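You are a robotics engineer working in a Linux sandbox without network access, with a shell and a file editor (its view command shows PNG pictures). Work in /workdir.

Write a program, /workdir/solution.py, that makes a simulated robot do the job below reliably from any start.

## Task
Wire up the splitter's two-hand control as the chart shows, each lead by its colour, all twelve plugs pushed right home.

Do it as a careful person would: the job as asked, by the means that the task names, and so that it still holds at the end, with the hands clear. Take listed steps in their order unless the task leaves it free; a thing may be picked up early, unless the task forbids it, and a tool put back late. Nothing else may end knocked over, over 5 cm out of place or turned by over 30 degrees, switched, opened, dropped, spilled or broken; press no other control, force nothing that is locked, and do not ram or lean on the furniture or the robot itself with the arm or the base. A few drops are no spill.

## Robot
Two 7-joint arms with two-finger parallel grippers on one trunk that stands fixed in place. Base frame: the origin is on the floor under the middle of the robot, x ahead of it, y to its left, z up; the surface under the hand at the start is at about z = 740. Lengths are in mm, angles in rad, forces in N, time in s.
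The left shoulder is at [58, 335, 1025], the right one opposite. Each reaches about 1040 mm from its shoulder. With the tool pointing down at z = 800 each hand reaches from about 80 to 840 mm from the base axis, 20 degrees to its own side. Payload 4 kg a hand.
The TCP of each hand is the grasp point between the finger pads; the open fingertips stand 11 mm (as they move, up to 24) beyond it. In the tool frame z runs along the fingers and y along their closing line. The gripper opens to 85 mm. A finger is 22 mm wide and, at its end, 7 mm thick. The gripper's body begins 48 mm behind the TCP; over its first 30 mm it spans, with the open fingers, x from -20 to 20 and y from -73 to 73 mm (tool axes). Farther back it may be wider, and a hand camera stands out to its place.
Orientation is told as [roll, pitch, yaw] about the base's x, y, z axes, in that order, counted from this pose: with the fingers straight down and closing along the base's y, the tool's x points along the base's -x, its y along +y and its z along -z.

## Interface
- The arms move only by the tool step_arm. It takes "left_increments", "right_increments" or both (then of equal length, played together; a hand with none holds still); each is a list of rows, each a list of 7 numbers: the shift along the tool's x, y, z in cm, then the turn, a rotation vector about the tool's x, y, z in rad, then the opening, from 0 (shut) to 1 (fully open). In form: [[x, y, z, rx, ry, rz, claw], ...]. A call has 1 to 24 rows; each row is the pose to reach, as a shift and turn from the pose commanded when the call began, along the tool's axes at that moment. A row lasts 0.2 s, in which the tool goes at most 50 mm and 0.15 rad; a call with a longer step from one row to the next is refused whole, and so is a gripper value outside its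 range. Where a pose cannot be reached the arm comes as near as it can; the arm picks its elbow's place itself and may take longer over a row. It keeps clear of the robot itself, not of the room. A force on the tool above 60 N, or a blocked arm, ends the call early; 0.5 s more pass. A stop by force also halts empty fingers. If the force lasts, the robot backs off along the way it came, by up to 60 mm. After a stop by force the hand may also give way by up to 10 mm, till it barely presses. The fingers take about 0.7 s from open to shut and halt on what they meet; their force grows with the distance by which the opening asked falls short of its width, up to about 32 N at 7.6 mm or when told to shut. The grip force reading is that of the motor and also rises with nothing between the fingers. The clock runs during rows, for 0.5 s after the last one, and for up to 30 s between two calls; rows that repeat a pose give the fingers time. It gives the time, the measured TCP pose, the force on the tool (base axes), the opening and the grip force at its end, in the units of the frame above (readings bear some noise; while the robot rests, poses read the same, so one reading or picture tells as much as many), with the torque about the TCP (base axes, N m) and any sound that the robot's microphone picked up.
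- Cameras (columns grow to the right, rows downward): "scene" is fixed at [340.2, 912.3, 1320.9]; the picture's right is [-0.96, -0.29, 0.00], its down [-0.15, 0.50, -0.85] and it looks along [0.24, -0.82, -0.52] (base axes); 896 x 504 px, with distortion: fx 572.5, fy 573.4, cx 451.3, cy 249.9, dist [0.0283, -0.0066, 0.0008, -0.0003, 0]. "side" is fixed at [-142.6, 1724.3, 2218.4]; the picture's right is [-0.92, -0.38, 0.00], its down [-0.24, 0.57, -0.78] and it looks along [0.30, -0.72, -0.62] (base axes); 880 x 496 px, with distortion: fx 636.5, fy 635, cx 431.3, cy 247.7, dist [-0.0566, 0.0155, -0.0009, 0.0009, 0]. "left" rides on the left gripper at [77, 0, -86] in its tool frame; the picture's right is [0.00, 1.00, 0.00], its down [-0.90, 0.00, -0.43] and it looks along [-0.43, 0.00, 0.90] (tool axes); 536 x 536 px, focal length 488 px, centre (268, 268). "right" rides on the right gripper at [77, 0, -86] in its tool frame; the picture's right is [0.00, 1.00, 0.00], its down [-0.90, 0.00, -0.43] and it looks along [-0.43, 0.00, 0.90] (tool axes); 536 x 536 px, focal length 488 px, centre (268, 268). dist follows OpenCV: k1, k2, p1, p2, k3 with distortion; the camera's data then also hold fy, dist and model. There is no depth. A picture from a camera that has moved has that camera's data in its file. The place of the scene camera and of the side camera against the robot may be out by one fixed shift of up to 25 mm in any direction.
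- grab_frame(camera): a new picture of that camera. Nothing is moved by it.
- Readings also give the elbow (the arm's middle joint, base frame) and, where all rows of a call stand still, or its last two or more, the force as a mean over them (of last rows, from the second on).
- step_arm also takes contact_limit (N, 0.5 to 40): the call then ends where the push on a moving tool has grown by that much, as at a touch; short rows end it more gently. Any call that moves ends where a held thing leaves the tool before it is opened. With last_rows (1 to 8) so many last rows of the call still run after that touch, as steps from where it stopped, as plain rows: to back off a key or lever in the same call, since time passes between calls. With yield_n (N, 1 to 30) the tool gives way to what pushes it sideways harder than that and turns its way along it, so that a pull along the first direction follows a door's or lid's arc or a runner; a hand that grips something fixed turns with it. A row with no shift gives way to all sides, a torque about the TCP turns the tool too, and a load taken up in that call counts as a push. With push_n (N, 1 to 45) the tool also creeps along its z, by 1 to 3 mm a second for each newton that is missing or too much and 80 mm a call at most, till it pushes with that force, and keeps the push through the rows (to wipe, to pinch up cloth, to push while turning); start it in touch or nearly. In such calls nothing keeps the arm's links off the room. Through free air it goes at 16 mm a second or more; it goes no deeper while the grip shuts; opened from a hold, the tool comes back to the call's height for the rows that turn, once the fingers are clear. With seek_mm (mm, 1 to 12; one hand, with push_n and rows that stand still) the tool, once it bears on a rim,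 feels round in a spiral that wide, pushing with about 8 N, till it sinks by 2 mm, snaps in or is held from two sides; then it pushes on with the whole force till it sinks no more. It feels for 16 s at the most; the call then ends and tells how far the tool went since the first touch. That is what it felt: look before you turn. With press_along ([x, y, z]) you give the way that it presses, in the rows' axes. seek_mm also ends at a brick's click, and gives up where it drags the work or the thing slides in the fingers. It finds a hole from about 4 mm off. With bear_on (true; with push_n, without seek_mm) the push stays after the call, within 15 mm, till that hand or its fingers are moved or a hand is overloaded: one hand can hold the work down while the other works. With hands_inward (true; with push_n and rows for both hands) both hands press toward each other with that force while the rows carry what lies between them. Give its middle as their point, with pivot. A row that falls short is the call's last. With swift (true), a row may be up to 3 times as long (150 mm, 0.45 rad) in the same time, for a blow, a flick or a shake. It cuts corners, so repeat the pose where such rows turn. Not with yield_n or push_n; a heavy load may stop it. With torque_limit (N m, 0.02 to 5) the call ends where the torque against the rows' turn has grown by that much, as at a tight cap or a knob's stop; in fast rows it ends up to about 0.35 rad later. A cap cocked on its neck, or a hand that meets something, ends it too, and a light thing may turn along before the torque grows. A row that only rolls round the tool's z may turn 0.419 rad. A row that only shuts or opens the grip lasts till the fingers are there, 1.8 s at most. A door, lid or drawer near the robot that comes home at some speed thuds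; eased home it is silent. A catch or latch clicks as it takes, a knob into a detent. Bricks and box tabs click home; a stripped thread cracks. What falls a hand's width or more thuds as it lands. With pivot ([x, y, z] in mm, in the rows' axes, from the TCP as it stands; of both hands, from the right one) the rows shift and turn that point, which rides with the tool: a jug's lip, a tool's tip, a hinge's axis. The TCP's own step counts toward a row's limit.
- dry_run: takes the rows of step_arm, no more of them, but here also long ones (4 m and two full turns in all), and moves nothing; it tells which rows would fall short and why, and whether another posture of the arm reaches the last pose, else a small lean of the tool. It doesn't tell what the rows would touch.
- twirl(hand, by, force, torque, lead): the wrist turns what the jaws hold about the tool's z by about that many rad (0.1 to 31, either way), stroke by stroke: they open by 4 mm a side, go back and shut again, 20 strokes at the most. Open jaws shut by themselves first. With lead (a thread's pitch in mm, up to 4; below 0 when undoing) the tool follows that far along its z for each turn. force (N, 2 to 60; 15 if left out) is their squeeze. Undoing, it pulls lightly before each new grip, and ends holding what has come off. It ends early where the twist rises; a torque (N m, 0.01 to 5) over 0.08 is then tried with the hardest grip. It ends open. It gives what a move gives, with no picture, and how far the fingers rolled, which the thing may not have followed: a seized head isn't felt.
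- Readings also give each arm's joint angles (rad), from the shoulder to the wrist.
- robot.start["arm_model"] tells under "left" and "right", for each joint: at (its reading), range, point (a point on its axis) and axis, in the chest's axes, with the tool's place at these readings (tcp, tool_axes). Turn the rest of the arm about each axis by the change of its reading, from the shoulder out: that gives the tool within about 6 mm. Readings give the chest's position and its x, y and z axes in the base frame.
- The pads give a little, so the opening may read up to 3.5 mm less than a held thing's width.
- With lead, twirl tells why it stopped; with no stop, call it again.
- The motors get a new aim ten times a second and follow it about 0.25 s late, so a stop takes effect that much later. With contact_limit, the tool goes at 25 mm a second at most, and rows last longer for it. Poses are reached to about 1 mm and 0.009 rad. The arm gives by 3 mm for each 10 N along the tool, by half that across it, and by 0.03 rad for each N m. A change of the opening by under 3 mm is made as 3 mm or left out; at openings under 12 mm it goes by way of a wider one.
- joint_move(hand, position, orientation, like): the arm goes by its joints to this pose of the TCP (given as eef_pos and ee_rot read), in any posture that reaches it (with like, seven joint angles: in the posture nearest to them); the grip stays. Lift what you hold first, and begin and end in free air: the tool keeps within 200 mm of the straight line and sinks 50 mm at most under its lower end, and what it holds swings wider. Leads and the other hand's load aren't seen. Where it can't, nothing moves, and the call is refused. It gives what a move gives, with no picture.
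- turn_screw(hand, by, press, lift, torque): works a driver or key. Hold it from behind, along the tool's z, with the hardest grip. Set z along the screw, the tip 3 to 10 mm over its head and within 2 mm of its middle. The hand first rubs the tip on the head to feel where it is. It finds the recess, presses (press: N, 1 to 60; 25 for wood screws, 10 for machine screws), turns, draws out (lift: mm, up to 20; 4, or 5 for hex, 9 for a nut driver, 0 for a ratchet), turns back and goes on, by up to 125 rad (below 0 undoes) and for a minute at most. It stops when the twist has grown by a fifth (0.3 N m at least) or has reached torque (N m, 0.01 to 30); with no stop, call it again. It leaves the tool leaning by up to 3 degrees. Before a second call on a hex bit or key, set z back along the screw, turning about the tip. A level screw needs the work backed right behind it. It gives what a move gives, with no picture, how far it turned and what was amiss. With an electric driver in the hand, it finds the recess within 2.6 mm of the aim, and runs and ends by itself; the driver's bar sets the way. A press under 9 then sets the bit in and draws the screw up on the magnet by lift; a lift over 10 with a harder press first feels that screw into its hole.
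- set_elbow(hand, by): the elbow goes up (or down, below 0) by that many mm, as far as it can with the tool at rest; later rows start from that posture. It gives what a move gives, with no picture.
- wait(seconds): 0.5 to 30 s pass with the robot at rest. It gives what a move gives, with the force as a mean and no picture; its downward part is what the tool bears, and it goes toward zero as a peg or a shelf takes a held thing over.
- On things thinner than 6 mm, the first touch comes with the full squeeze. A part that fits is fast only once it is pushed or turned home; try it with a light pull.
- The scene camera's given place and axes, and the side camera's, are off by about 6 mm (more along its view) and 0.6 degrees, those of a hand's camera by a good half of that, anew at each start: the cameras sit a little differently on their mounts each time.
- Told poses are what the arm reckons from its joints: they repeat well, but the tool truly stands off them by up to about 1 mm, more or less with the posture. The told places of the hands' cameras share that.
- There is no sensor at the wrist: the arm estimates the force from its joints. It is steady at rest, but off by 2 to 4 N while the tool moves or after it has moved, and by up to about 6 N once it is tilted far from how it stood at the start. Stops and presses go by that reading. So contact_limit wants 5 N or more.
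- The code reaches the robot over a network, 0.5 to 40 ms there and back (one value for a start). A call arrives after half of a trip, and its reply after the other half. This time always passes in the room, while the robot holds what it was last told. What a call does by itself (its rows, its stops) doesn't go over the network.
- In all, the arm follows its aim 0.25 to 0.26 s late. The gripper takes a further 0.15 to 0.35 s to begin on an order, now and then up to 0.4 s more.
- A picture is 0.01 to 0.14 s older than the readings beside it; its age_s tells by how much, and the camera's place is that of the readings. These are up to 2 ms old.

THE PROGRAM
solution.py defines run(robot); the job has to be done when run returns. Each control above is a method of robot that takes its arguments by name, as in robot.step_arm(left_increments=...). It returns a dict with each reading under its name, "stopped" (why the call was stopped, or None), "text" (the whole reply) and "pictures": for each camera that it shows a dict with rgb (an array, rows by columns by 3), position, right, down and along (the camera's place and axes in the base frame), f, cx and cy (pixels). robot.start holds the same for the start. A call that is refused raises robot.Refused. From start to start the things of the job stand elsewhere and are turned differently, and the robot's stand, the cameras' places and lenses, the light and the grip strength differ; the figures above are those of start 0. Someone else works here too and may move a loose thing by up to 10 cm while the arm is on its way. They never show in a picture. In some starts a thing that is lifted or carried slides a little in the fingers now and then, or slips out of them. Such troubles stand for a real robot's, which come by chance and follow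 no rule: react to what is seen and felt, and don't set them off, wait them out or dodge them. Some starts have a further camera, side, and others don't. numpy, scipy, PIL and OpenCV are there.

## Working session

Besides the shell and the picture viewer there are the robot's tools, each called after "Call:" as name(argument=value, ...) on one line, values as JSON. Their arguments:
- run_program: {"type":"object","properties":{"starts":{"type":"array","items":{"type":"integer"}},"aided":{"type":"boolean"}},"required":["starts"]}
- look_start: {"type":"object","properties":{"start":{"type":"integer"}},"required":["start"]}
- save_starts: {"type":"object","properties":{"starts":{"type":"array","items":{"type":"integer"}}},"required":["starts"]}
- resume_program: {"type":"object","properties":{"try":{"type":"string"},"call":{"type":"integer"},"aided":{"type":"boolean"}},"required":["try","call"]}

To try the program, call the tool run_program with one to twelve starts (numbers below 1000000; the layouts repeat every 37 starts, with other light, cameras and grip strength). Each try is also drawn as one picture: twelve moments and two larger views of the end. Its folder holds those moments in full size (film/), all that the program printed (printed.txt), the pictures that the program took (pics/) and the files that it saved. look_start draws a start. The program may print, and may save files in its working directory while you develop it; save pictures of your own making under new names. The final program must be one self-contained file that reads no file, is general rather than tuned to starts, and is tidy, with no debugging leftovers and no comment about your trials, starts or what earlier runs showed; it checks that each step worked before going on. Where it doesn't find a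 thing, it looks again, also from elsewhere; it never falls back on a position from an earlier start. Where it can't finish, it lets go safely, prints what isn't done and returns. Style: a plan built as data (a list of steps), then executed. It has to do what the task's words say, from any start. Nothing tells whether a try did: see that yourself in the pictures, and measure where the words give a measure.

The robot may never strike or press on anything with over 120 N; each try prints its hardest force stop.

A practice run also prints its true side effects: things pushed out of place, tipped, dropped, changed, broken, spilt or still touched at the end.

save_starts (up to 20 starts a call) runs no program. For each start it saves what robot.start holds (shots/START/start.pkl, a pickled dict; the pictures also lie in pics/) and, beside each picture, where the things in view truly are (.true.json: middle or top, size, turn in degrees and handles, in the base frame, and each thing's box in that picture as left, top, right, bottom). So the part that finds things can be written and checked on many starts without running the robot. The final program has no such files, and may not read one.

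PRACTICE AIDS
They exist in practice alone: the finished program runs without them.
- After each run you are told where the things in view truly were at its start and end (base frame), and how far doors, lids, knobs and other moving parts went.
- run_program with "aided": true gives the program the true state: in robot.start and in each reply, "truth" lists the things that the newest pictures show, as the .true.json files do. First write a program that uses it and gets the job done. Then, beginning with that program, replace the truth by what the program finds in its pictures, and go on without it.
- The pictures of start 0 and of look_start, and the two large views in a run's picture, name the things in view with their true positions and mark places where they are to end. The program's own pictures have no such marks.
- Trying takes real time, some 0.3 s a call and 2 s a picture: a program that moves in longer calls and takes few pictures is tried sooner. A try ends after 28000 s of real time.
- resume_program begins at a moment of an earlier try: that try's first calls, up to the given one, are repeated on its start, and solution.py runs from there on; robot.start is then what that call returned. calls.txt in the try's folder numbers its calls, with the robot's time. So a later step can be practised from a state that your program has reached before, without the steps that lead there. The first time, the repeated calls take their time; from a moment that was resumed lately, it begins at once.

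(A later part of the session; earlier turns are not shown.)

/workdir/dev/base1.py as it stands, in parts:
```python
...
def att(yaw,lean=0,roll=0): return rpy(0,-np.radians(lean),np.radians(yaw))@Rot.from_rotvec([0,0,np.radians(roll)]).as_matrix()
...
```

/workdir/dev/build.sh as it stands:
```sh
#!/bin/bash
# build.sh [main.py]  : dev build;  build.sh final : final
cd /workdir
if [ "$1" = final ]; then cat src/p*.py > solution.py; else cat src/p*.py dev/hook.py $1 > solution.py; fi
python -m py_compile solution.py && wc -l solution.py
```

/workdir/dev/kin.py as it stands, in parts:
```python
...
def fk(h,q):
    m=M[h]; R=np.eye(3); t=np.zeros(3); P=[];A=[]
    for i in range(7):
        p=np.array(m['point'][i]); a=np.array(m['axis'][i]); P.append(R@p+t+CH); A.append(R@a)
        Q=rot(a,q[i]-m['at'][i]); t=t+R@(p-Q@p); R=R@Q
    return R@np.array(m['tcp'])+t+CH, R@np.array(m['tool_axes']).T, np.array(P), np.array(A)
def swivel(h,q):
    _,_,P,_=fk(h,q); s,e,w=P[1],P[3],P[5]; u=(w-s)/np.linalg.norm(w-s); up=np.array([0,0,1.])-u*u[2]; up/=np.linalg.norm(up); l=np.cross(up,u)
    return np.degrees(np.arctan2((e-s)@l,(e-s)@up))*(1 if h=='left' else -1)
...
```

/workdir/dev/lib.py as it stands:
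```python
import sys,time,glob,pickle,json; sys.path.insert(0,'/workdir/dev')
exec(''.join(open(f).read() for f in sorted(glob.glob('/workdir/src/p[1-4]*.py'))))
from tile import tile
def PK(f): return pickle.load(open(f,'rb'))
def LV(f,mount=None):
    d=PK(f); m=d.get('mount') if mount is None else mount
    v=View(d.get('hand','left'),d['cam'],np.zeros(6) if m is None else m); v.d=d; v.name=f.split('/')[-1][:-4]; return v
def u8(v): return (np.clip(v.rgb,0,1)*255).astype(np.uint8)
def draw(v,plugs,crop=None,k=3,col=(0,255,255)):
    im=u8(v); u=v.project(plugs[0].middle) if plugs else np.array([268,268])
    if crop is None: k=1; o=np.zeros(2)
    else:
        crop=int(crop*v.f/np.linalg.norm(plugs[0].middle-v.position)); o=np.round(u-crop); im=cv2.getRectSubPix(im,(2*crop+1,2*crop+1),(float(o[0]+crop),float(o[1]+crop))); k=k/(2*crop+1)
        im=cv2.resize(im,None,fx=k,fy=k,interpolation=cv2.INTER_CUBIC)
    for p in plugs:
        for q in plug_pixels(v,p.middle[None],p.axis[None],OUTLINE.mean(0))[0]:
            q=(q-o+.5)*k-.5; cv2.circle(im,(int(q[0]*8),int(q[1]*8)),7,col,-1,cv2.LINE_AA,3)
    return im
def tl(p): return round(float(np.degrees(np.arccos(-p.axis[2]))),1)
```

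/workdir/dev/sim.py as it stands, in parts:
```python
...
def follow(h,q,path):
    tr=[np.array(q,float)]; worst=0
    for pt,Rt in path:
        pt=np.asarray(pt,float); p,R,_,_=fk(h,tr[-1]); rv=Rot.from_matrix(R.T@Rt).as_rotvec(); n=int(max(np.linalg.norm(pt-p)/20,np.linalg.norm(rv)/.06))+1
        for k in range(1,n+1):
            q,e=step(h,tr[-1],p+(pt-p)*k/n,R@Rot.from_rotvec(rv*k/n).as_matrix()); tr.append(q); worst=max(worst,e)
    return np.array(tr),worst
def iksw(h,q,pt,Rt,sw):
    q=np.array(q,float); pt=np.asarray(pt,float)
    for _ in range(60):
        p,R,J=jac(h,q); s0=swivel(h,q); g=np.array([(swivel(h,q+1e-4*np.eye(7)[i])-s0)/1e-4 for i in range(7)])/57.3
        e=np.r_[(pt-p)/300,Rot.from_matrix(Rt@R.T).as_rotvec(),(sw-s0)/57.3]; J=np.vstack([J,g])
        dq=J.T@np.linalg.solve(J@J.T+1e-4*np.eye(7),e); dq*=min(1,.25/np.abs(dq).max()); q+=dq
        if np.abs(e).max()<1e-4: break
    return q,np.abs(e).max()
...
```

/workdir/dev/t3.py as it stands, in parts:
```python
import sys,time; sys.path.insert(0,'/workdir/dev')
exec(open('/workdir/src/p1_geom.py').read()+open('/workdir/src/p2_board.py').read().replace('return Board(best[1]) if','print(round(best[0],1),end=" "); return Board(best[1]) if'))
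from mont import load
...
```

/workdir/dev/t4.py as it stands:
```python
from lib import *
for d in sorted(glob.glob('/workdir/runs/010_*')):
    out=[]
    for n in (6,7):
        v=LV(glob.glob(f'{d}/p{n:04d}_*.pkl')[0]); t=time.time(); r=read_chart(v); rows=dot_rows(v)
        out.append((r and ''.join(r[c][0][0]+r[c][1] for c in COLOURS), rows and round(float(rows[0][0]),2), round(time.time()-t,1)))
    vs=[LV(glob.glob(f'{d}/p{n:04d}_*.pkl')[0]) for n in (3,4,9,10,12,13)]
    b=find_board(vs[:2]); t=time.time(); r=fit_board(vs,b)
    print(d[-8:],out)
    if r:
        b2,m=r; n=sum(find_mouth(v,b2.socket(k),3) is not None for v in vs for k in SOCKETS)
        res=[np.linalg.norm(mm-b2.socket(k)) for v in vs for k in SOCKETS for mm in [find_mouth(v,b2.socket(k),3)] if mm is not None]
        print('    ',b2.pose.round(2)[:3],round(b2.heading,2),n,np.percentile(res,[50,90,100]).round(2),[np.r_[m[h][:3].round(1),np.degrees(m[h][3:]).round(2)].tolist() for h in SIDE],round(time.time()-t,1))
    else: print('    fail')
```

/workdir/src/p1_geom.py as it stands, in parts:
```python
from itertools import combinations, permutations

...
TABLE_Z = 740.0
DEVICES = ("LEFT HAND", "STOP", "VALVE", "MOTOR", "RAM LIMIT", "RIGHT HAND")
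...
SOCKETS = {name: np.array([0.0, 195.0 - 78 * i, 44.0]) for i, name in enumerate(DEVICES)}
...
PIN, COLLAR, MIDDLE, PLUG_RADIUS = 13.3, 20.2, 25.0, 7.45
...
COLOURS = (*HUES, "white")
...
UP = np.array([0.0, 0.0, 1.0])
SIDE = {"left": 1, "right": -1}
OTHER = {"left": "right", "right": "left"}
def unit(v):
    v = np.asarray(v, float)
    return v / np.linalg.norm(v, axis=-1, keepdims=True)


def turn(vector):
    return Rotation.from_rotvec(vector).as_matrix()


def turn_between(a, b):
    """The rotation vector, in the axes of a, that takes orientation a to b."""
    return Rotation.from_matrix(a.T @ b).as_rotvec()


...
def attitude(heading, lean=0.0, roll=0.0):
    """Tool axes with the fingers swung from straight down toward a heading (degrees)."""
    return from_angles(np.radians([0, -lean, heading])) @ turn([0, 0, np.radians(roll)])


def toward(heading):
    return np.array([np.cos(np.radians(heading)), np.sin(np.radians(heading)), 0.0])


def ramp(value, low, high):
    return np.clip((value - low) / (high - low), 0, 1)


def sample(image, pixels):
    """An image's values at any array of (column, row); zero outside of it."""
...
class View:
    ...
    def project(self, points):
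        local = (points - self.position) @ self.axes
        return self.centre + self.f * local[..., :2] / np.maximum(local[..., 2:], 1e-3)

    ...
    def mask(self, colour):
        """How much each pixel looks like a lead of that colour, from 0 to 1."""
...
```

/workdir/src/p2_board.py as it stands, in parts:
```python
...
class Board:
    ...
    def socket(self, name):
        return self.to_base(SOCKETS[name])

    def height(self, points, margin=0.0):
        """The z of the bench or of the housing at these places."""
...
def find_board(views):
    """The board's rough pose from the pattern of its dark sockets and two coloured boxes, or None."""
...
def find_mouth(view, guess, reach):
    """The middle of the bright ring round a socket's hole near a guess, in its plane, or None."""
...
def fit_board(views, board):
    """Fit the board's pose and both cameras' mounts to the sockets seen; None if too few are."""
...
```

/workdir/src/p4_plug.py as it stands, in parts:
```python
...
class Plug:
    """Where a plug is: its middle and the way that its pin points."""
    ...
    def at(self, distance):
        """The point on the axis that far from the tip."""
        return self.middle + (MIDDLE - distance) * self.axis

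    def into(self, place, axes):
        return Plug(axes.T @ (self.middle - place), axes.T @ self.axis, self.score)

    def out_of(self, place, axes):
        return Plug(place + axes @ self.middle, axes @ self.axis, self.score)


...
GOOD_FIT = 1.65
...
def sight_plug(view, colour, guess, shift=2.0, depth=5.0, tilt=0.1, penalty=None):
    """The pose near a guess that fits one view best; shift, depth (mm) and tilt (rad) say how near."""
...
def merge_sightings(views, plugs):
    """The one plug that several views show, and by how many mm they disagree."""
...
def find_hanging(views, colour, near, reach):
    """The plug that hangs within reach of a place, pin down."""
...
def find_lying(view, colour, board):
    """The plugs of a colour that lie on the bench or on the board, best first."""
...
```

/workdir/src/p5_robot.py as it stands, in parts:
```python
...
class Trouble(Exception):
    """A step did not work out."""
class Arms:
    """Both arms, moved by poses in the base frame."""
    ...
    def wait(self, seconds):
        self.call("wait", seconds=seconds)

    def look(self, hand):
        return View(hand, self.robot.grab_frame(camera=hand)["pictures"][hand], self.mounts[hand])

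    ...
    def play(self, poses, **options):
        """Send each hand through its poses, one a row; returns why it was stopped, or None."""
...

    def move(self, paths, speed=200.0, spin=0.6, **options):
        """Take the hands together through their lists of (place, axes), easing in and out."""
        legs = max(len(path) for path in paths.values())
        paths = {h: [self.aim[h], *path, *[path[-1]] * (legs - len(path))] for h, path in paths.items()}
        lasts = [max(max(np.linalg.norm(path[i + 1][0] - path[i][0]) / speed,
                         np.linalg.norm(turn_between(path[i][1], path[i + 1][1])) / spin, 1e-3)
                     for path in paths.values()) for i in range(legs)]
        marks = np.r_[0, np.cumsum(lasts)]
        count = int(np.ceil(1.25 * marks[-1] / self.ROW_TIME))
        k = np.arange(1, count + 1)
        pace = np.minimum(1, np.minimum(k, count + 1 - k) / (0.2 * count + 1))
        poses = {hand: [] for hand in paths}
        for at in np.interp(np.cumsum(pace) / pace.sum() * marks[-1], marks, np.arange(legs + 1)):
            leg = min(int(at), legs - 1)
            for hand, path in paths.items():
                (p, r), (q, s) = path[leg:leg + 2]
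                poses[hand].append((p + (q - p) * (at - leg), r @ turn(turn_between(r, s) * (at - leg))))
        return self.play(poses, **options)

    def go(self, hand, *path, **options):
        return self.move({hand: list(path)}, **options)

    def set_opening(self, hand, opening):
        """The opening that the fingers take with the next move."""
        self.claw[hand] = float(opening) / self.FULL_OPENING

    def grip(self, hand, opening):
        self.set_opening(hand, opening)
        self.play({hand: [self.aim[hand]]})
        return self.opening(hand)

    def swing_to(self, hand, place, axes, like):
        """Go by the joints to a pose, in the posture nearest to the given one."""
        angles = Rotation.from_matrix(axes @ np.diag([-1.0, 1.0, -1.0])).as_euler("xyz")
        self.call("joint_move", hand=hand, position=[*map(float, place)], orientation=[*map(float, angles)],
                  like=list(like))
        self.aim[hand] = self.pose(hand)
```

```bash
cd /workdir
cat > dev/t7.py <<'E'
from sim import *
from base1 import att
def tw(h): return np.array([np.cos(np.radians(h)),np.sin(np.radians(h)),0])
h='left'; X=np.array([470,0,0.])
def V(hd,back,up,lean=30): return (X+[0,0,915+up]-tw(hd)*back,att(hd,lean))
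def hold(hd=-45,lean=50): return (X+[0,0,1290]-tw(hd)*45,att(hd,lean))
for sw in (60,75):
  q0,e=iksw(h,[-0.8,0.65,-1.55,1.42,0.65-np.pi,-1.65,2.5-np.pi],[470,330,1100],att(0),sw); print('park',sw,q0.round(2).tolist(),e)
  def run(name,legs,q=q0):
    for n,path in legs:
        tr,w=follow(h,q,path); q=tr[-1]
        print(f'  {name} {n:8s}',q.round(2),'sw',round(swivel(h,q)),'j5 %.2f..%.2f j6 %.2f..%.2f j4max %.2f'%(tr[:,4].min(),tr[:,4].max(),tr[:,5].min(),tr[:,5].max(),tr[:,3].max()),'err',round(w,1))
    return q
  for p,hd in (((640,600),-40),((380,180),40),((380,560),-40)):
    p=np.array(p,float); out=np.degrees(np.arctan2(p[1]-335,p[0]-58))
    q=run(str(p),[('pick',[(np.r_[p,880],att(hd)),(np.r_[p,765],att(hd))]),('lift',[(np.r_[p,900],att(hd)),(np.r_[p,1220]-tw(out)*40,att(out,45)),hold()])])
  for rh,rl in ((-10,80),(-30,80),(-60,80)):
    run(f'rel{rh}',[('down',[(X+[-30,150,1120],att(rh,60)),(X+[0,0,935]-tw(rh)*18,att(rh,rl))]),('back',[(X+[0,0,935]-tw(rh)*100,att(rh,rl)),V(-5,150,50)]),('v2',[V(-50,120,30)]),('take',[V(-40,70,0),V(-40,0,0)])],q)
  q=run('taker',[('v1',[V(-5,150,50)]),('v2',[V(-50,120,30)]),('take',[V(-40,70,0),V(-40,0,0)]),('hold',[(X+[-30,110,1100],att(-45,40)),hold()]),('hover',[((480,150,1000),att(-30,30))])])
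  for s in ((532,295,812),(698,-163,829),(582,-139,812)): run(str(s),[('ins',[(np.array(s)+[-30,20,80],att(-25,30)),(s,att(-25,30))])],q)
E
cd dev && python t7.py
```

```text
park 60 [-0.81, 0.71, -1.64, 1.39, -2.42, -1.75, -0.7] 1.0087319301040528e-05
  [640. 600.] pick     [-0.84  1.44 -1.41  1.01 -1.77 -1.51  0.55] sw 79 j5 -2.42..-1.77 j6 -1.75..-1.51 j4max 1.40 err 0.0
  [640. 600.] lift     [-0.83  0.51 -2.16  1.55 -2.3  -1.09 -0.52] sw 52 j5 -2.30..-1.77 j6 -1.71..-1.09 j4max 1.66 err 0.0
  [380. 180.] pick     [-0.16  0.84 -0.88  2.15 -2.06 -0.71 -2.18] sw 36 j5 -2.47..-2.06 j6 -1.75..-0.71 j4max 2.15 err 0.0
  [380. 180.] lift     [-0.66  0.62 -2.21  1.55 -2.1  -1.24 -0.65] sw 66 j5 -2.47..-2.06 j6 -1.50..-0.71 j4max 2.15 err 0.0
  [380. 560.] pick     [-1.39  1.42 -1.55  2.01 -1.7  -1.49  0.09] sw 84 j5 -2.42..-1.70 j6 -1.75..-1.49 j4max 2.01 err 0.0
  [380. 560.] lift     [-1.15  0.33 -2.14  1.55 -2.69 -0.91 -0.22] sw 31 j5 -2.69..-1.70 j6 -1.64..-0.91 j4max 2.01 err 0.0
  rel-10 down     [-1.87 -0.76 -3.03  2.3  -1.09 -1.24 -3.05] sw -4 j5 -2.69..-0.92 j6 -1.24..-0.53 j4max 2.51 err 42.4
  rel-10 back     [-1.9  -0.2  -3.05  2.08 -2.45 -0.72 -1.56] sw -3 j5 -2.45..-1.09 j6 -1.25..-0.71 j4max 2.36 err 58.9
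  rel-10 v2       [-2.4  -0.1  -3.05  2.31 -2.98 -0.2   0.03] sw -2 j5 -2.98..-2.44 j6 -0.72..-0.20 j4max 2.32 err 71.3
  rel-10 take     [-2.38 -0.39 -3.05  2.03 -2.98 -0.18 -0.15] sw -3 j5 -2.98..-2.98 j6 -0.20..-0.11 j4max 2.31 err 30.0
  rel-30 down     [-1.36 -1.96 -1.36  2.48 -2.87  1.25 -2.1 ] sw -113 j5 -2.87..-2.14 j6 -0.91..1.25 j4max 2.48 err 78.9
  rel-30 back     [-1.5  -0.23 -2.57  2.07 -2.61 -0.66 -1.4 ] sw -10 j5 -3.03..-1.90 j6 -0.66..1.25 j4max 2.49 err 117.6
  rel-30 v2       [-2.05 -0.07 -2.71  2.35 -2.92 -0.17 -0.05] sw -4 j5 -2.92..-2.59 j6 -0.66..-0.17 j4max 2.35 err 80.4
  rel-30 take     [-2.25 -0.39 -2.92  2.06 -2.93 -0.15 -0.24] sw -6 j5 -2.93..-2.92 j6 -0.17..-0.06 j4max 2.35 err 51.2
  rel-60 down     [-0.35  1.09 -0.77  2.47 -2.49  1.08  0.68] sw 40 j5 -2.69..-2.24 j6 -0.91..1.08 j4max 2.49 err 0.1
  rel-60 back     [ 2.21  0.38  1.28  2.11 -3.05 -0.59 -1.  ] sw -26 j5 -3.05..-2.45 j6 -0.59..1.09 j4max 2.53 err 77.2
  rel-60 v2       [-0.4   0.23 -1.    2.25 -3.01 -0.26  0.21] sw 14 j5 -3.05..-2.92 j6 -0.59..-0.24 j4max 2.30 err 0.1
  rel-60 take     [ 0.47  0.4  -0.26  2.   -2.74 -0.24 -0.35] sw 7 j5 -3.01..-2.74 j6 -0.26..-0.15 j4max 2.25 err 0.0
  taker v1       [ 0.36  0.42 -1.14  2.06 -2.08 -1.09 -1.98] sw 26 j5 -2.44..-2.08 j6 -1.75..-1.02 j4max 2.06 err 0.0
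  taker v2       [-0.62  0.65 -1.59  2.25 -1.93 -0.65 -0.85] sw 46 j5 -2.08..-1.92 j6 -1.09..-0.62 j4max 2.27 err 0.0
  taker take     [-0.1   0.72 -1.18  1.99 -1.77 -0.7  -1.16] sw 41 j5 -1.93..-1.73 j6 -0.70..-0.60 j4max 2.25 err 0.0
  taker hold     [-0.83  0.5  -2.16  1.55 -2.31 -1.08 -0.51] sw 52 j5 -2.31..-1.77 j6 -1.08..-0.68 j4max 2.04 err 0.0
  taker hover    [-0.75  0.57 -1.58  2.03 -2.12 -0.78 -0.8 ] sw 42 j5 -2.31..-2.12 j6 -1.08..-0.78 j4max 2.03 err 0.0
  (532, 295, 812) ins      [-0.81  0.94 -1.1   2.21 -1.27 -0.54 -1.18] sw 47 j5 -2.12..-1.27 j6 -0.78..-0.49 j4max 2.22 err 0.0
  (698, -163, 829) ins      [ 0.41  1.24 -0.95  0.9  -1.83 -0.95 -0.85] sw 51 j5 -2.12..-1.83 j6 -1.03..-0.77 j4max 2.03 err 0.0
  (582, -139, 812) ins      [ 0.38  1.07 -0.86  1.42 -1.68 -0.84 -1.34] sw 43 j5 -2.12..-1.68 j6 -0.92..-0.75 j4max 2.03 err 0.0
park 75 [-0.76, 0.85, -1.83, 1.39, -2.28, -1.88, -0.84] 1.0722477954535255e-06
  [640. 600.] pick     [-0.84  1.52 -1.6   1.01 -1.6  -1.62  0.53] sw 91 j5 -2.28..-1.60 j6 -1.88..-1.62 j4max 1.40 err 0.0
  [640. 600.] lift     [-0.62  0.65 -2.23  1.55 -2.05 -1.28 -0.68] sw 70 j5 -2.05..-1.60 j6 -1.80..-1.28 j4max 1.66 err 0.0
  [380. 180.] pick     [-0.27  0.99 -1.11  2.14 -1.91 -0.91 -2.31] sw 49 j5 -2.32..-1.91 j6 -1.88..-0.91 j4max 2.14 err 0.0
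  [380. 180.] lift     [-0.5   0.72 -2.29  1.55 -1.93 -1.41 -0.74] sw 80 j5 -2.29..-1.91 j6 -1.66..-0.91 j4max 2.14 err 0.0
  [380. 560.] pick     [-1.36  1.63 -1.76  2.01 -1.6  -1.77  0.05] sw 101 j5 -2.28..-1.60 j6 -1.88..-1.77 j4max 2.01 err 0.0
  [380. 560.] lift     [-0.85  0.49 -2.15  1.55 -2.33 -1.07 -0.5 ] sw 50 j5 -2.33..-1.60 j6 -1.89..-1.07 j4max 2.01 err 0.0
  rel-10 down     [-1.66 -0.76 -2.78  2.25 -1.16 -1.04 -3.03] sw -14 j5 -2.33..-0.86 j6 -1.07..-0.70 j4max 2.50 err 58.3
  rel-10 back     [-1.86 -0.2  -3.    2.08 -2.46 -0.71 -1.55] sw -3 j5 -2.46..-1.16 j6 -1.06..-0.69 j4max 2.33 err 65.7
  rel-10 v2       [-2.39 -0.1  -3.04  2.31 -2.98 -0.2   0.03] sw -2 j5 -2.98..-2.45 j6 -0.71..-0.20 j4max 2.32 err 71.4
  rel-10 take     [-2.38 -0.39 -3.04  2.03 -2.98 -0.18 -0.15] sw -3 j5 -2.98..-2.98 j6 -0.20..-0.11 j4max 2.31 err 30.4
  rel-30 down     [-0.01  0.41 -0.85  2.52 -0.38 -0.85 -2.66] sw 20 j5 -2.33..-0.13 j6 -1.07..-0.39 j4max 2.52 err 156.9
  rel-30 back     [ 0.4   0.38 -1.07  2.06 -2.11 -1.05 -1.95] sw 23 j5 -2.11..-0.38 j6 -1.55..-0.85 j4max 2.52 err 131.7
  rel-30 v2       [-0.62  0.56 -1.52  2.25 -2.02 -0.55 -0.77] sw 40 j5 -2.11..-2.02 j6 -1.05..-0.51 j4max 2.27 err 0.0
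  rel-30 take     [-0.06  0.65 -1.07  1.99 -1.84 -0.61 -1.12] sw 35 j5 -2.02..-1.80 j6 -0.61..-0.48 j4max 2.25 err 0.0
  rel-60 down     [-0.62  1.85 -1.57  2.46 -0.26 -0.87 -1.11] sw 103 j5 -2.33..-0.26 j6 -1.07..-0.32 j4max 2.49 err 0.1
  rel-60 back     [ 0.27  0.59 -1.4   2.05 -1.96 -1.31 -2.1 ] sw 40 j5 -1.96..-0.10 j6 -1.31..-0.54 j4max 2.53 err 94.2
  rel-60 v2       [-0.53  0.96 -1.83  2.25 -1.75 -1.06 -1.03] sw 71 j5 -1.96..-1.73 j6 -1.31..-1.06 j4max 2.27 err 0.0
  rel-60 take     [-0.17  0.99 -1.52  1.99 -1.58 -1.08 -1.22] sw 64 j5 -1.75..-1.58 j6 -1.08..-1.05 j4max 2.25 err 0.0
  taker v1       [ 0.29  0.52 -1.3   2.06 -2.   -1.21 -2.05] sw 34 j5 -2.29..-2.00 j6 -1.88..-1.18 j4max 2.06 err 0.0
  taker v2       [-0.57  0.85 -1.74  2.25 -1.8  -0.9  -0.98] sw 62 j5 -2.00..-1.78 j6 -1.21..-0.90 j4max 2.27 err 0.0
  taker take     [-0.16  0.89 -1.4   1.99 -1.64 -0.94 -1.21] sw 56 j5 -1.80..-1.62 j6 -0.94..-0.88 j4max 2.25 err 0.0
  taker hold     [-0.68  0.6  -2.2   1.55 -2.13 -1.21 -0.63] sw 64 j5 -2.13..-1.64 j6 -1.21..-0.92 j4max 2.04 err 0.0
  taker hover    [-0.71  0.76 -1.74  2.03 -1.94 -1.   -0.95] sw 58 j5 -2.13..-1.94 j6 -1.21..-1.00 j4max 2.03 err 0.0
  (532, 295, 812) ins      [-0.89  1.17 -1.37  2.2  -1.3  -0.85 -1.05] sw 66 j5 -1.94..-1.30 j6 -1.00..-0.84 j4max 2.22 err 0.0
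  (698, -163, 829) ins      [ 0.38  1.3  -1.13  0.9  -1.66 -1.04 -0.87] sw 62 j5 -1.94..-1.66 j6 -1.13..-0.99 j4max 2.03 err 0.0
  (582, -139, 812) ins      [ 0.32  1.17 -1.06  1.41 -1.53 -0.99 -1.35] sw 54 j5 -1.94..-1.53 j6 -1.07..-0.97 j4max 2.03 err 0.0/workdir/dev/sim.py:18: RuntimeWarning: divide by zero encountered in scalar divide
  dq*=min(1,.3/np.abs(dq).max()); q=np.clip(q+dq,LO,HI)
```

```bash
cd /workdir/dev && cat > t7.py <<'E'
from sim import *
from base1 import att
def tw(h): return np.array([np.cos(np.radians(h)),np.sin(np.radians(h)),0])
h='left'; X=np.array([470,0,0.])
def V(hd,back,up,lean=30): return (X+[0,0,935+up]-tw(hd)*back,att(hd,lean))
def hold(hd=-60,lean=50): return (X+[0,0,1300]-tw(hd)*45,att(hd,lean))
for sw in (65,):
  q0,e=iksw(h,[-0.8,0.65,-1.55,1.42,0.65-np.pi,-1.65,2.5-np.pi],[470,330,1100],att(0),sw); print('park',sw,q0.round(2).tolist(),e)
  def run(name,legs,q=q0):
    for n,path in legs:
        tr,w=follow(h,q,path); q=tr[-1]; P=fk(h,q)[2]
        print(f'  {name} {n:6s}',q.round(1),'sw',round(swivel(h,q)),'j5 %.1f..%.1f j6 %.1f..%.1f j4 %.1f'%(tr[:,4].min(),tr[:,4].max(),tr[:,5].min(),tr[:,5].max(),tr[:,3].max()),'err',round(w,1),'el',P[3].round(),'wr',P[5].round())
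    return q
  for p,hd in (((640,600),-40),((380,560),-40)):
    p=np.array(p,float); out=np.clip(np.degrees(np.arctan2(p[1]-335,p[0]-58)),-60,0)-20
    q=run(str(p),[('pick',[(np.r_[p,880],att(hd)),(np.r_[p,765],att(hd))]),('lift',[(np.r_[p,900],att(hd)),(np.r_[p,1220]-tw(out)*40,att(out,35)),hold()])])
  for rh,rl in ((-90,85),(-100,85)):
    q1=run(f'rel{rh}',[('down',[(X+[0,150,1120],att(rh,60)),(X+[0,0,950]-tw(rh)*18,att(rh,rl))]),('back',[(X+[0,0,950]-tw(rh)*100,att(rh,rl)),V(-85,150,50)]),('v2',[V(-40,120,30)]),('take',[V(-55,70,0),V(-55,0,0)]),('ins',[((532,195,812),att(-25,30))])],q)
  q=run('taker',[('v1',[V(-85,150,50)]),('v2',[V(-40,120,30)]),('take',[V(-55,70,0),V(-55,0,0)]),('hold',[(X+[-30,110,1100],att(-55,40)),hold()]),('hover',[((480,150,1000),att(-30,30))])])
E
python t7.py
```

```text
park 65 [-0.8, 0.75, -1.71, 1.39, -2.37, -1.79, -0.75] 8.780671185813087e-05
  [640. 600.] pick   [-0.8  1.5 -1.5  1.  -1.7 -1.5  0.5] sw 83 j5 -2.4..-1.7 j6 -1.8..-1.5 j4 1.4 err 0.0 el [ 329.  649. 1076.] wr [ 640.  600. 1075.]
  [640. 600.] lift   [-0.7  0.7 -2.1  1.4 -2.4 -1.1 -0.2] sw 71 j5 -2.4..-1.7 j6 -1.7..-1.1 j4 1.5 err 0.0 el [ 235.  511. 1362.] wr [ 329.  244. 1499.]
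  [380. 560.] pick   [-1.4  1.5 -1.6  2.  -1.7 -1.6  0.1] sw 90 j5 -2.4..-1.7 j6 -1.8..-1.6 j4 2.0 err 0.0 el [ 125.  744. 1064.] wr [ 380.  560. 1075.]
  [380. 560.] lift   [-0.8  0.6 -2.1  1.4 -2.5 -1.1 -0.1] sw 62 j5 -2.5..-1.7 j6 -1.8..-1.1 j4 2.0 err 0.0 el [ 203.  506. 1379.] wr [ 329.  244. 1499.]
  rel-90 down   [-0.7  2.  -1.8  2.  -2.1 -0.6  0.8] sw 114 j5 -2.5..-2.1 j6 -1.1..-0.6 j4 2.0 err 0.0 el [348. 597. 873.] wr [470. 326. 977.]
  rel-90 back   [-0.8  1.1 -1.8  1.8 -2.3 -1.1  0.4] sw 80 j5 -2.3..-2.1 j6 -1.1..-0.6 j4 2.0 err 0.0 el [ 321.  592. 1226.] wr [ 443.  304. 1253.]
  rel-90 v2     [-0.6  0.4 -1.5  2.2 -2.2 -0.5 -0.9] sw 25 j5 -2.3..-2.2 j6 -1.1..-0.5 j4 2.2 err 0.0 el [ 174.  413. 1421.] wr [ 259.  177. 1233.]
  rel-90 take   [-0.2  0.7 -1.3  1.9 -2.  -0.6 -0.6] sw 44 j5 -2.2..-2.0 j6 -0.6..-0.5 j4 2.2 err 0.0 el [ 326.  403. 1343.] wr [ 381.  127. 1203.]
  rel-90 ins    [-0.4  0.8 -0.9  2.2 -1.1 -0.5 -1.6] sw 34 j5 -2.0..-1.1 j6 -0.6..-0.3 j4 2.2 err 0.0 el [ 331.  449. 1324.] wr [ 392.  260. 1080.]
  rel-100 down   [-0.6  2.  -1.9  1.8 -2.3 -0.9  1. ] sw 120 j5 -2.5..-2.3 j6 -1.3..-0.9 j4 1.8 err 0.0 el [367. 563. 856.] wr [527. 321. 977.]
  rel-100 back   [-0.7  1.1 -1.8  1.8 -2.2 -1.2  0.3] sw 82 j5 -2.4..-2.2 j6 -1.2..-0.9 j4 1.9 err 0.0 el [ 326.  593. 1218.] wr [ 443.  304. 1253.]
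  rel-100 v2     [-0.6  0.4 -1.5  2.2 -2.1 -0.5 -1. ] sw 28 j5 -2.2..-2.1 j6 -1.2..-0.5 j4 2.2 err 0.0 el [ 186.  421. 1416.] wr [ 259.  177. 1233.]
  rel-100 take   [-0.2  0.8 -1.3  1.9 -2.  -0.7 -0.6] sw 46 j5 -2.1..-2.0 j6 -0.7..-0.5 j4 2.2 err 0.0 el [ 333.  408. 1335.] wr [ 381.  127. 1203.]
  rel-100 ins    [-0.4  0.8 -0.9  2.2 -1.2 -0.5 -1.6] sw 37 j5 -2.0..-1.2 j6 -0.7..-0.4 j4 2.2 err 0.0 el [ 335.  462. 1314.] wr [ 392.  260. 1080.]
  taker v1     [-0.7  1.3 -2.   1.8 -2.1 -1.4  0.2] sw 99 j5 -2.4..-2.1 j6 -1.8..-1.4 j4 1.8 err 0.0 el [ 369.  589. 1144.] wr [ 443.  304. 1253.]
  taker v2     [-0.5  0.8 -1.8  2.2 -1.8 -1.  -1.3] sw 58 j5 -2.1..-1.8 j6 -1.4..-1.0 j4 2.2 err 0.0 el [ 314.  471. 1330.] wr [ 259.  177. 1233.]
  taker take   [-0.3  1.  -1.6  1.9 -1.7 -1.  -0.8] sw 69 j5 -1.8..-1.7 j6 -1.0..-1.0 j4 2.2 err 0.0 el [ 402.  438. 1245.] wr [ 381.  127. 1203.]
  taker hold   [-0.6  0.8 -2.3  1.4 -2.1 -1.3 -0.3] sw 88 j5 -2.1..-1.7 j6 -1.3..-1.0 j4 2.0 err 0.0 el [ 297.  505. 1326.] wr [ 329.  244. 1499.]
  taker hover  [-0.7  0.8 -1.8  2.  -1.9 -1.1 -1. ] sw 62 j5 -2.1..-1.9 j6 -1.3..-1.1 j4 2.0 err 0.0 el [ 285.  532. 1318.] wr [ 346.  227. 1268.]
```

```bash
cd /workdir && python - <<'E'
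s=open('src/p5_robot.py').read()
s=s.replace('''    def go(self, hand, *path, **options):
        return self.move({hand: list(path)}, **options)
''','''    def travel(self, paths, **options):
        """A move through free air, which has to arrive."""
        stopped = self.move(paths, **options)
        short = [hand for hand in paths if np.linalg.norm(self.pose(hand)[0] - paths[hand][-1][0]) > 12
                 or np.linalg.norm(turn_between(self.pose(hand)[1], paths[hand][-1][1])) > 0.1]
        for hand in short:
            self.aim[hand] = self.pose(hand)
        if stopped or short:
            raise Trouble(stopped or f"the {short[0]} hand fell short of its aim")

    def go(self, hand, *path, **options):
        self.travel({hand: list(path)}, **options)

    def feel(self, hand, pose, limit):
        """Go slowly to a pose; True if something in the way pushed back that hard."""
        return bool(self.move({hand: [pose]}, speed=25, contact_limit=limit))

    def shifted(self, hand, shift):
        place, axes = self.aim[hand]
        return place + shift, axes
''')
s=s.replace("def move(self, paths, speed=200.0, spin=0.6, **options):","def move(self, paths, speed=220.0, spin=0.65, **options):")
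open('src/p5_robot.py','w').write(s)

s=open('src/p4_plug.py').read()
s+='''

def lying_grasps(view, plugs, board):
    """Ways to pinch these plugs from above, best first, as (cost, point, plug, opening, by the body)."""
    clutter = cv2.blur(np.max([view.mask(colour) for colour in COLOURS], 0), (3, 3))
    grasps = []
    for plug in plugs:
        across = unit(np.cross(UP, plug.axis))
        for distance, half, openings, price in ((29, 8.5, (28, 21), 0), (60, 5, (20, 15), 0.22)):
            for opening, shift in product(openings, (0, -1, 1)):
                point = plug.at(distance) + shift * (opening / 2 - half - 1) * across
                sideways = [y for y in np.arange(-opening / 2 - 8, opening / 2 + 8.1)
                            if abs(y + (point - plug.middle) @ across) > half]
                swept = point + np.array([x * plug.axis + y * across for x in range(-12, 13, 3) for y in sideways])
                links = point + np.array([x * plug.axis + y * across for x in (-13, 13) for y in range(-36, 37, 12)])
                cost = price + sample(clutter, view.project(swept)).mean() + 0.02 * abs(shift) + 0.4 / opening
                cost += (board.height(links).max() > point[2] + 12) + 0.1 * (2.2 - plug.score) + abs(plug.axis[2]) / 3
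                grasps.append((cost, point, plug, opening, price == 0))
    return sorted(grasps, key=lambda grasp: grasp[0])
'''
open('src/p4_plug.py','w').write(s)
s=open('src/p1_geom.py').read()
s=s.replace("combinations, permutations","combinations, permutations, product")
s=s.replace('''def ramp(''','''def heading_of(vector):
    return np.degrees(np.arctan2(vector[1], vector[0]))


def ramp(''')
open('src/p1_geom.py','w').write(s)
E
cat > src/p6_job.py <<'E'


# ------------------------------------------------------------------ the job

# Joint angles with the elbows out and the last joint in the middle of its range; alike for both arms.
POSTURE = (-0.8, 0.75, -1.71, 1.39, -2.37, -1.79, -0.75)
# A lead hangs over this place while it changes hands, held at this height.
HANGER = np.array([470.0, 0.0, 1305.0])
# A plug held lengthwise, in the tool's axes: the fingers lean, so that its cable passes the wrist.
LEAN = 30.0
LENGTHWISE = Plug([0, 0, 21], [np.sin(np.radians(LEAN)), 0, np.cos(np.radians(LEAN))])
SEATED = 11.7


def holding_pose(held, target, heading):
    """The pose of a hand that puts the plug which it holds in the target's place."""
    axes = attitude(heading, LEAN)
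    bend = np.cross(axes @ held.axis, target.axis)
    axes = turn(unit(bend + 1e-12) * np.arctan2(np.linalg.norm(bend), axes @ held.axis @ target.axis)) @ axes
    return target.middle - axes @ held.middle, axes


def upright(middle):
    return Plug(middle, -UP)


class Wiring:
    """What the robot knows of the bench and of its hands, and the steps that it can take."""

    def __init__(self, robot):
        self.arms = Arms(robot)
        self.board = self.chart = None
        self.held = dict.fromkeys(SIDE)
        self.seated = set()

    # -------------------------------------------------------------- looking round

    def look_from(self, place, heading=0.0, lean=0.0, centre=0.0):
        """A view from each hand; the right hand's pose mirrors the left one's."""
        self.arms.travel({hand: [(np.array(place, float) * [1, side, 1] + [0, centre, 0], attitude(heading * side, lean))]
                          for hand, side in SIDE.items()})
        return [self.arms.look(hand) for hand in SIDE]

    def park(self):
        """Bring the empty hands up over their own sides of the bench, open and in the working posture."""
        for hand, side in SIDE.items():
            if self.held[hand] is None:
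                self.back_off(hand)
                self.arms.set_opening(hand, 85)
                self.arms.swing_to(hand, [470, 330 * side, 1100], attitude(0), POSTURE)

    def back_off(self, hand):
        place, axes = self.arms.aim[hand]
        if place[2] < 890:
            self.arms.go(hand, (place + unit(UP - axes[:, 2]) * (910 - place[2]), axes))

    def survey_board(self):
        """Find the board, and with it how the two cameras truly sit."""
        for x, y in ((470, 160), (420, 130), (540, 200)):
            views = self.look_from([x, y, 1060])
            rough = find_board(views)
            if rough:
                front, centre = rough.origin[:2]
                views += self.look_from([front - 30, 140, 940], -10, 20, centre)
                views += self.look_from([front + 10, 130, 905], -55, 20, centre)
                fitted = fit_board(views, rough)
                if fitted:
                    self.board, self.arms.mounts = fitted
                    return
        raise Trouble("the board was not found")

    def read_wiring(self):
        front, centre = self.board.origin[:2]
        for back, y, heading in ((30, 130, -14), (90, 110, -3), (90, 200, -25)):
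            views = self.look_from([front - back, y, 1160], heading, 39, centre)
            readings = [reading for reading in map(read_chart, views) if reading]
            if readings and readings[0] == readings[-1]:
                self.chart = readings[0]
                return
        raise Trouble("the chart could not be read")

    # -------------------------------------------------------------- taking a lead from the bench

    def spot_lead(self, colour):
        """The best grasp that is seen from high above the bench."""
        for x, y in ((470, 330), (450, 500), (400, 130), (560, 300), (380, 330)):
            grasps = [grasp for view in self.look_from([x, y, 1100])
                      for grasp in lying_grasps(view, find_lying(view, colour, self.board), self.board)]
            if grasps:
                return min(grasps, key=lambda grasp: grasp[0])[2]
        raise Trouble(f"the {colour} lead was not found")

    def pick_up(self, colour):
        """Pinch a lying plug from above; if neither is free, pull the lead clear by its cable instead."""
        self.park()
        plug = self.spot_lead(colour)
        hand = "left" if plug.middle[1] > 0 else "right"
        heading = heading_of(-plug.axis)
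        axes = attitude((heading + 90) % 180 - 90)
        self.arms.go(hand, (plug.middle + 150 * UP + 55 * SIDE[hand] * axes[:, 1], axes))
        first = self.arms.look(hand)
        grasps = lying_grasps(first, find_lying(first, colour, self.board), self.board)
        if not grasps:
            raise Trouble("the lead is no longer there")
        _, point, plug, opening, by_body = grasps[0]
        axes = attitude((heading_of(-plug.axis) + 90) % 180 - 90)
        self.arms.set_opening(hand, opening)
        self.arms.go(hand, (point + 95 * UP, axes))
        second = self.arms.look(hand)
        found, miss = merge_sightings([first, second], [plug, sight_plug(second, colour, plug, shift=1.5, depth=3)])
        if found.score < GOOD_FIT - 0.2 or miss > 2.5:
            raise Trouble("the plug has moved")
        place = point + found.middle - plug.middle
        place[2] = 19 + (place[2] if place[2] > TABLE_Z + 11 else TABLE_Z + PLUG_RADIUS - 1.5 * (not by_body))
        self.arms.go(hand, (place + 22 * UP, axes), speed=150)
        self.arms.feel(hand, (place, axes), 8)
        width = self.arms.grip(hand, 0)
        if by_body and 12.5 < width < 16:
            self.held[hand] = found.into(*self.arms.pose(hand))
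            self.lift(hand)
            return
        if not by_body:
            away = np.array([0, 45.0 * SIDE[hand], 0])
            self.arms.go(hand, (place + 90 * UP, axes), (place + away + 15 * UP, axes), speed=120)
        self.arms.grip(hand, opening)

    def lift(self, hand):
        """Raise a plug till the whole lead hangs free over the place where it lay."""
        place, axes = self.arms.aim[hand]
        heading = -25 * SIDE[hand]
        top = np.array([min(place[0], 620), place[1], 1230]) - 40 * toward(heading)
        self.arms.go(hand, (place + 70 * UP, axes), (top, attitude(heading, 35)), speed=170)

    # -------------------------------------------------------------- changing hands

    def hanger_pose(self, hand):
        heading = -60 * SIDE[hand]
        return HANGER - 40 * toward(heading), attitude(heading, 50)

    def watching_pose(self, hand, point, heading, distance):
        heading *= SIDE[hand]
        return point - distance * toward(heading) + (20 + distance / 4) * UP, attitude(heading, LEAN)

    def still_view(self, hand):
        """A view taken once nothing swings in it any more."""
        view, quiet = self.arms.look(hand), 0
        for _ in range(20):
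            self.arms.wait(0.7)
            view, before = self.arms.look(hand), view
            change = np.abs(cv2.GaussianBlur(view.rgb - before.rgb, (0, 0), 1.5)).max(-1)
            quiet = quiet + 1 if (change > 0.08).sum() < 60 else 0
            if quiet == 2:
                break
        return view

    def take_hanging(self, hand, colour):
        """Take the free plug lengthwise while the other hand holds the lead up."""
        holder, near = OTHER[hand], HANGER - 375 * UP
        self.back_off(hand)
        self.arms.set_opening(hand, 60)
        self.arms.travel({holder: [self.hanger_pose(holder)], hand: [self.watching_pose(hand, near, -85, 165)]})
        self.arms.wait(3)
        views = [self.still_view(hand)]
        self.arms.go(hand, self.watching_pose(hand, near, -40, 135))
        views.append(self.arms.look(hand))
        plug, miss = find_hanging(views, colour, near, (66, 66, 54))
        note(f"hanging {plug.middle.round(1)} {plug.axis.round(2)} {plug.score:.2f} {miss:.1f}")
        if plug.score < GOOD_FIT - 0.3 or miss > 4:
            raise Trouble("no plug hangs from the lead")
        heading = -55 * SIDE[hand]
        place, axes = holding_pose(LENGTHWISE, plug, heading)
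        self.arms.go(hand, (place - 60 * toward(heading) + 8 * UP, axes))
        views.append(self.arms.look(hand))
        plug, miss = merge_sightings(views, [sight_plug(view, colour, plug, shift=1, depth=3) for view in views])
        note(f"hanging {plug.middle.round(1)} {plug.axis.round(2)} {plug.score:.2f} {miss:.1f}")
        self.arms.go(hand, holding_pose(LENGTHWISE, plug, heading), speed=70)
        self.arms.look(hand)
        width = self.arms.grip(hand, 0)
        self.arms.look(hand)
        if not 13 < width < 15.8:
            self.arms.grip(hand, 60)
            self.arms.go(hand, self.arms.shifted(hand, -80 * toward(heading)))
            raise Trouble("the fingers missed the hanging plug")
        self.held[hand] = LENGTHWISE

    def let_hang(self, hand):
        """Change places, so that the other hand holds the lead up, and let this hand's plug hang from it."""
        holder, side = OTHER[hand], SIDE[hand]
        level = HANGER - 190 * UP
        self.arms.travel({hand: [(level + [0, 140 * side, 0], attitude(-80 * side, 60))],
                          holder: [(level - [10, 130 * side, 0], attitude(55 * side, 40))]})
        axes = attitude(-90 * side, 78)
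        self.arms.travel({hand: [(HANGER - 340 * UP - axes @ self.held[hand].middle, axes)],
                          holder: [self.hanger_pose(holder)]})
        self.arms.grip(hand, 60)
        self.held[hand] = None
        self.arms.go(hand, self.arms.shifted(hand, [0, 90 * side, 0]))

    # -------------------------------------------------------------- plugging

    def plug_in(self, hand, socket, colour):
        """Push this hand's plug home, while the other hand keeps its plug within the cable's reach."""
        side, other, mouth = SIDE[hand], OTHER[hand], self.board.socket(socket)
        heading = self.board.heading - 25 * side

        def above(height):
            return holding_pose(self.held[hand], upright(mouth + (MIDDLE + height) * UP), heading)

        paths = {hand: [above(130), above(35)]}
        if self.held[other]:
            aside = np.array([self.board.origin[0] - 10, mouth[1] - 220 * side, 0]), attitude(40 * side, LEAN)
            paths[other] = [(aside[0] + z * UP, aside[1]) for z in (1010, 950)]
        self.arms.travel(paths)
        view = self.arms.look(hand)
        seen = find_mouth(view, mouth, 3)
        note(f"mouth {socket} {None if seen is None else (seen - mouth).round(1)}")
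        mouth = mouth if seen is None else seen
        self.arms.go(hand, above(4), speed=60)
        self.arms.look(hand)
        self.arms.sounds.clear()
        pose = self.arms.aim[hand]
        self.arms.play({hand: [pose] * 3}, push_n=24, seek_mm=5, press_along=[*map(float, pose[1].T @ -UP)])
        depth = (self.held[hand].out_of(*self.arms.pose(hand)).middle - mouth).round(1)
        note(f"pushed {socket} {depth} {self.arms.sounds}")
        self.arms.look(hand)
        home = any("snap" in sound for sound in self.arms.sounds)
        if not home:
            self.arms.go(hand, above(35), speed=60)
            raise Trouble("the plug did not go home")
        self.seated.add(socket)
        self.arms.grip(hand, 28)
        self.held[hand] = None
        place, axes = self.arms.aim[hand]
        self.arms.go(hand, (place - 60 * axes[:, 2], axes), speed=100)
        self.arms.go(hand, (np.array([470, mouth[1] + 200 * side, 1020]), attitude(heading, 20)))

    def wire(self, colour):
        """Take the next step that this lead needs, again and again, till both of its plugs are home."""
        sockets = dict(zip(SIDE, sorted(self.chart[colour], key=lambda name: -SOCKETS[name][1])))
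        for _ in range(16):
            for hand in SIDE:
                if self.arms.opening(hand) < 9:
                    self.held[hand] = None
            to_do = sorted((hand for hand in SIDE if sockets[hand] not in self.seated), key=lambda h: sockets[h] in DEVICES)
            holding = [hand for hand in SIDE if self.held[hand]]
            ready = [hand for hand in holding if self.held[hand].axis @ LENGTHWISE.axis > 0.96]
            try:
                if not to_do:
                    return
                if set(to_do) <= set(ready):
                    self.plug_in(to_do[0], sockets[to_do[0]], colour)
                elif len(to_do) == 1:
                    break
                elif len(holding) == 2:
                    self.let_hang(next(hand for hand in holding if hand not in ready))
                elif holding:
                    self.take_hanging(OTHER[holding[0]], colour)
                else:
                    self.pick_up(colour)
            except Trouble as trouble:
                print(f"{colour} lead: {trouble}")
        raise Trouble(f"the {colour} lead is not wired")
E
cat > dev/hook.py <<'E'

# ---- dev hook
import pickle, time, os, builtins, traceback
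LOG=open('log.txt','a',buffering=1); T0=time.time()
def note(*a): LOG.write('>> '+' '.join(map(str,a))+'\n')
def print(*a): note('PRINT',*a); builtins.print(*a)
class Spy:
    def __init__(s,robot):
        s.r=robot; s.start=robot.start; s.Refused=robot.Refused; s.n=0; s.tag=''; s.last=dict(robot.start); s.truth=None; s.job=None; s.colour=''
    def __getattr__(s,name):
        f=getattr(s.r,name)
        def g(**k):
            st=[x.name for x in traceback.extract_stack()[:-1]]; tag='/'.join(x for x in st[st.index('run')+1:] if x not in('look','call','play','move','travel','go','<listcomp>','wire','g','wrap'))
            o=f(**k); s.n+=1
            if name=='grab_frame':
                c=k['camera']; s.truth=o.get('truth'); p=dict(o['pictures'][c]); j=s.job
                pickle.dump({'cam':p,'hand':c,'st':{a:b for a,b in s.last.items() if a not in('pictures','truth','text','arm_model')},'truth':s.truth,'tag':tag,'colour':s.colour,'mount':j and j.arms.mounts.get(c),'board':j and j.board and j.board.pose,'held':j and {h:v and (v.middle,v.axis) for h,v in j.held.items()}},open(f'p{s.n:04d}_{c}.pkl','wb'))
                tr=' '.join(f"{[round(x) for x in t['centre']]}y{t['yaw']:.0f}t{t['tilt']}".replace(' ','') for t in s.truth or [] if t['name']==s.colour+' plug')
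                LOG.write(f'#{s.n} pic {c} {tag} {tr}\n')
            elif name!='dry_run':
                s.last.update(o); hs=[h for h in SIDE if h+'_increments' in k or k.get('hand')==h]
                LOG.write(f"#{s.n} {tag} t={o['time']:.0f}/{time.time()-T0:.0f} "+' | '.join(f"{h[0]} {np.round(o[h+'_eef_pos']).astype(int).tolist()} F{np.round(o[h+'_wrist_force']).astype(int).tolist()} op{o[h+'_opening']} j{np.round(o[h+'_joint angles'],1).tolist()}".replace(', ',',') for h in hs)+' '+(o['stopped'] or '')[:140]+' '+str(o.get('heard') or '')+'\n')
                if 'push_n' in k: LOG.write('   '+str({a:b for a,b in o.items() if not a.startswith(('left_','right_','chest')) and a not in('text','pictures','truth','time','stopped','heard')})[:300]+'\n')
            return o
        return g
E
cat > dev/m_one.py <<'E'

def run(robot):
    spy=Spy(robot); w=Wiring(spy); spy.job=w
    w.park(); w.survey_board(); w.read_wiring(); note(w.board.pose.round(2),w.chart,w.arms.mounts)
    for c in ('white','red'):
        spy.colour=c; w.wire(c)
    w.park()
E
dev/build.sh dev/m_one.py
```

```text
882 solution.py
```

Call:
run_program(starts=[0], aided=true)

```text
start 0: the program crashed; ended at 446 s after 472 calls; force stops 0; side effects: hc white a is still touched; picture: runs/011_start0/film.png
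truly, at the start (base frame, mm): green lead middle [605.0, 405.0, 743.0]; green plug middle [479.0, 420.0, 747.0], turned -89.0 degrees; green plug middle [479.0, 386.0, 747.0], turned -89.0 degrees; yellow lead middle [621.0, -466.0, 743.0]; yellow plug middle [514.0, -397.0, 747.0], turned -116.0 degrees; yellow plug middle [499.0, -427.0, 747.0], turned -116.0 degrees; white lead middle [740.0, 292.0, 743.0]; white plug middle [630.0, 337.0, 747.0], turned -123.0 degrees; white plug middle [612.0, 308.0, 747.0], turned -123.0 degrees; red lead middle [602.0, -226.0, 743.0]; red plug middle [476.0, -212.0, 747.0], turned -89.0 degrees; red plug middle [476.0, -246.0, 747.0], turned -89.0 degrees; orange lead middle [725.0, 529.0, 743.0]; orange plug middle [604.0, 487.0, 747.0], turned -64.0 degrees; orange plug middle [620.0, 457.0, 747.0], turned -64.0 degrees; blue lead middle [706.0, -290.0, 743.0]
truly, at the end (base frame, mm): green lead middle [605.0, 405.0, 743.0]; green plug middle [479.0, 420.0, 747.0], turned -89.0 degrees; green plug middle [479.0, 386.0, 747.0], turned -89.0 degrees; yellow lead middle [621.0, -466.0, 743.0]; yellow plug middle [514.0, -397.0, 747.0], turned -116.0 degrees; yellow plug middle [499.0, -427.0, 747.0], turned -116.0 degrees; white lead middle [501.0, -11.0, 1145.0]; white plug middle [456.0, 23.0, 1291.0], turned -150.0 degrees; white plug middle [502.0, -20.0, 922.0], turned 58.0 degrees; red lead middle [602.0, -226.0, 743.0]; red plug middle [476.0, -212.0, 747.0], turned -89.0 degrees; red plug middle [476.0, -246.0, 747.0], turned -89.0 degrees; orange lead middle [725.0, 529.0, 743.0]; orange plug middle [604.0, 487.0, 747.0], turned -64.0 degrees; orange plug middle [620.0, 457.0, 747.0], turned -64.0 degrees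; blue lead middle [706.0, -290.0, 743.0]
white lead: the fingers missed the hanging plug
white lead: the fingers missed the hanging plug
white lead: the fingers missed the hanging plug
white lead: the fingers missed the hanging plug
white lead: the fingers missed the hanging plug
white lead: the fingers missed the hanging plug
white lead: the fingers missed the hanging plug
white lead: the fingers missed the hanging plug
white lead: the fingers missed the hanging plug
white lead: the fingers missed the hanging plug
white lead: the fingers missed the hanging plug
white lead: the fingers missed the hanging plug
white lead: the fingers missed the hanging plug
white lead: the fingers missed the hanging plug
white lead: the fingers missed the hanging plug
Traceback (most recent call last):
  File "solution.py", line 881, in run
    spy.colour=c; w.wire(c)
                  ~~~~~~^^^
  File "solution.py", line 850, in wire
    raise Trouble(f"the {colour} lead is not wired")
<run_path>.Trouble: the white lead is not wired
```

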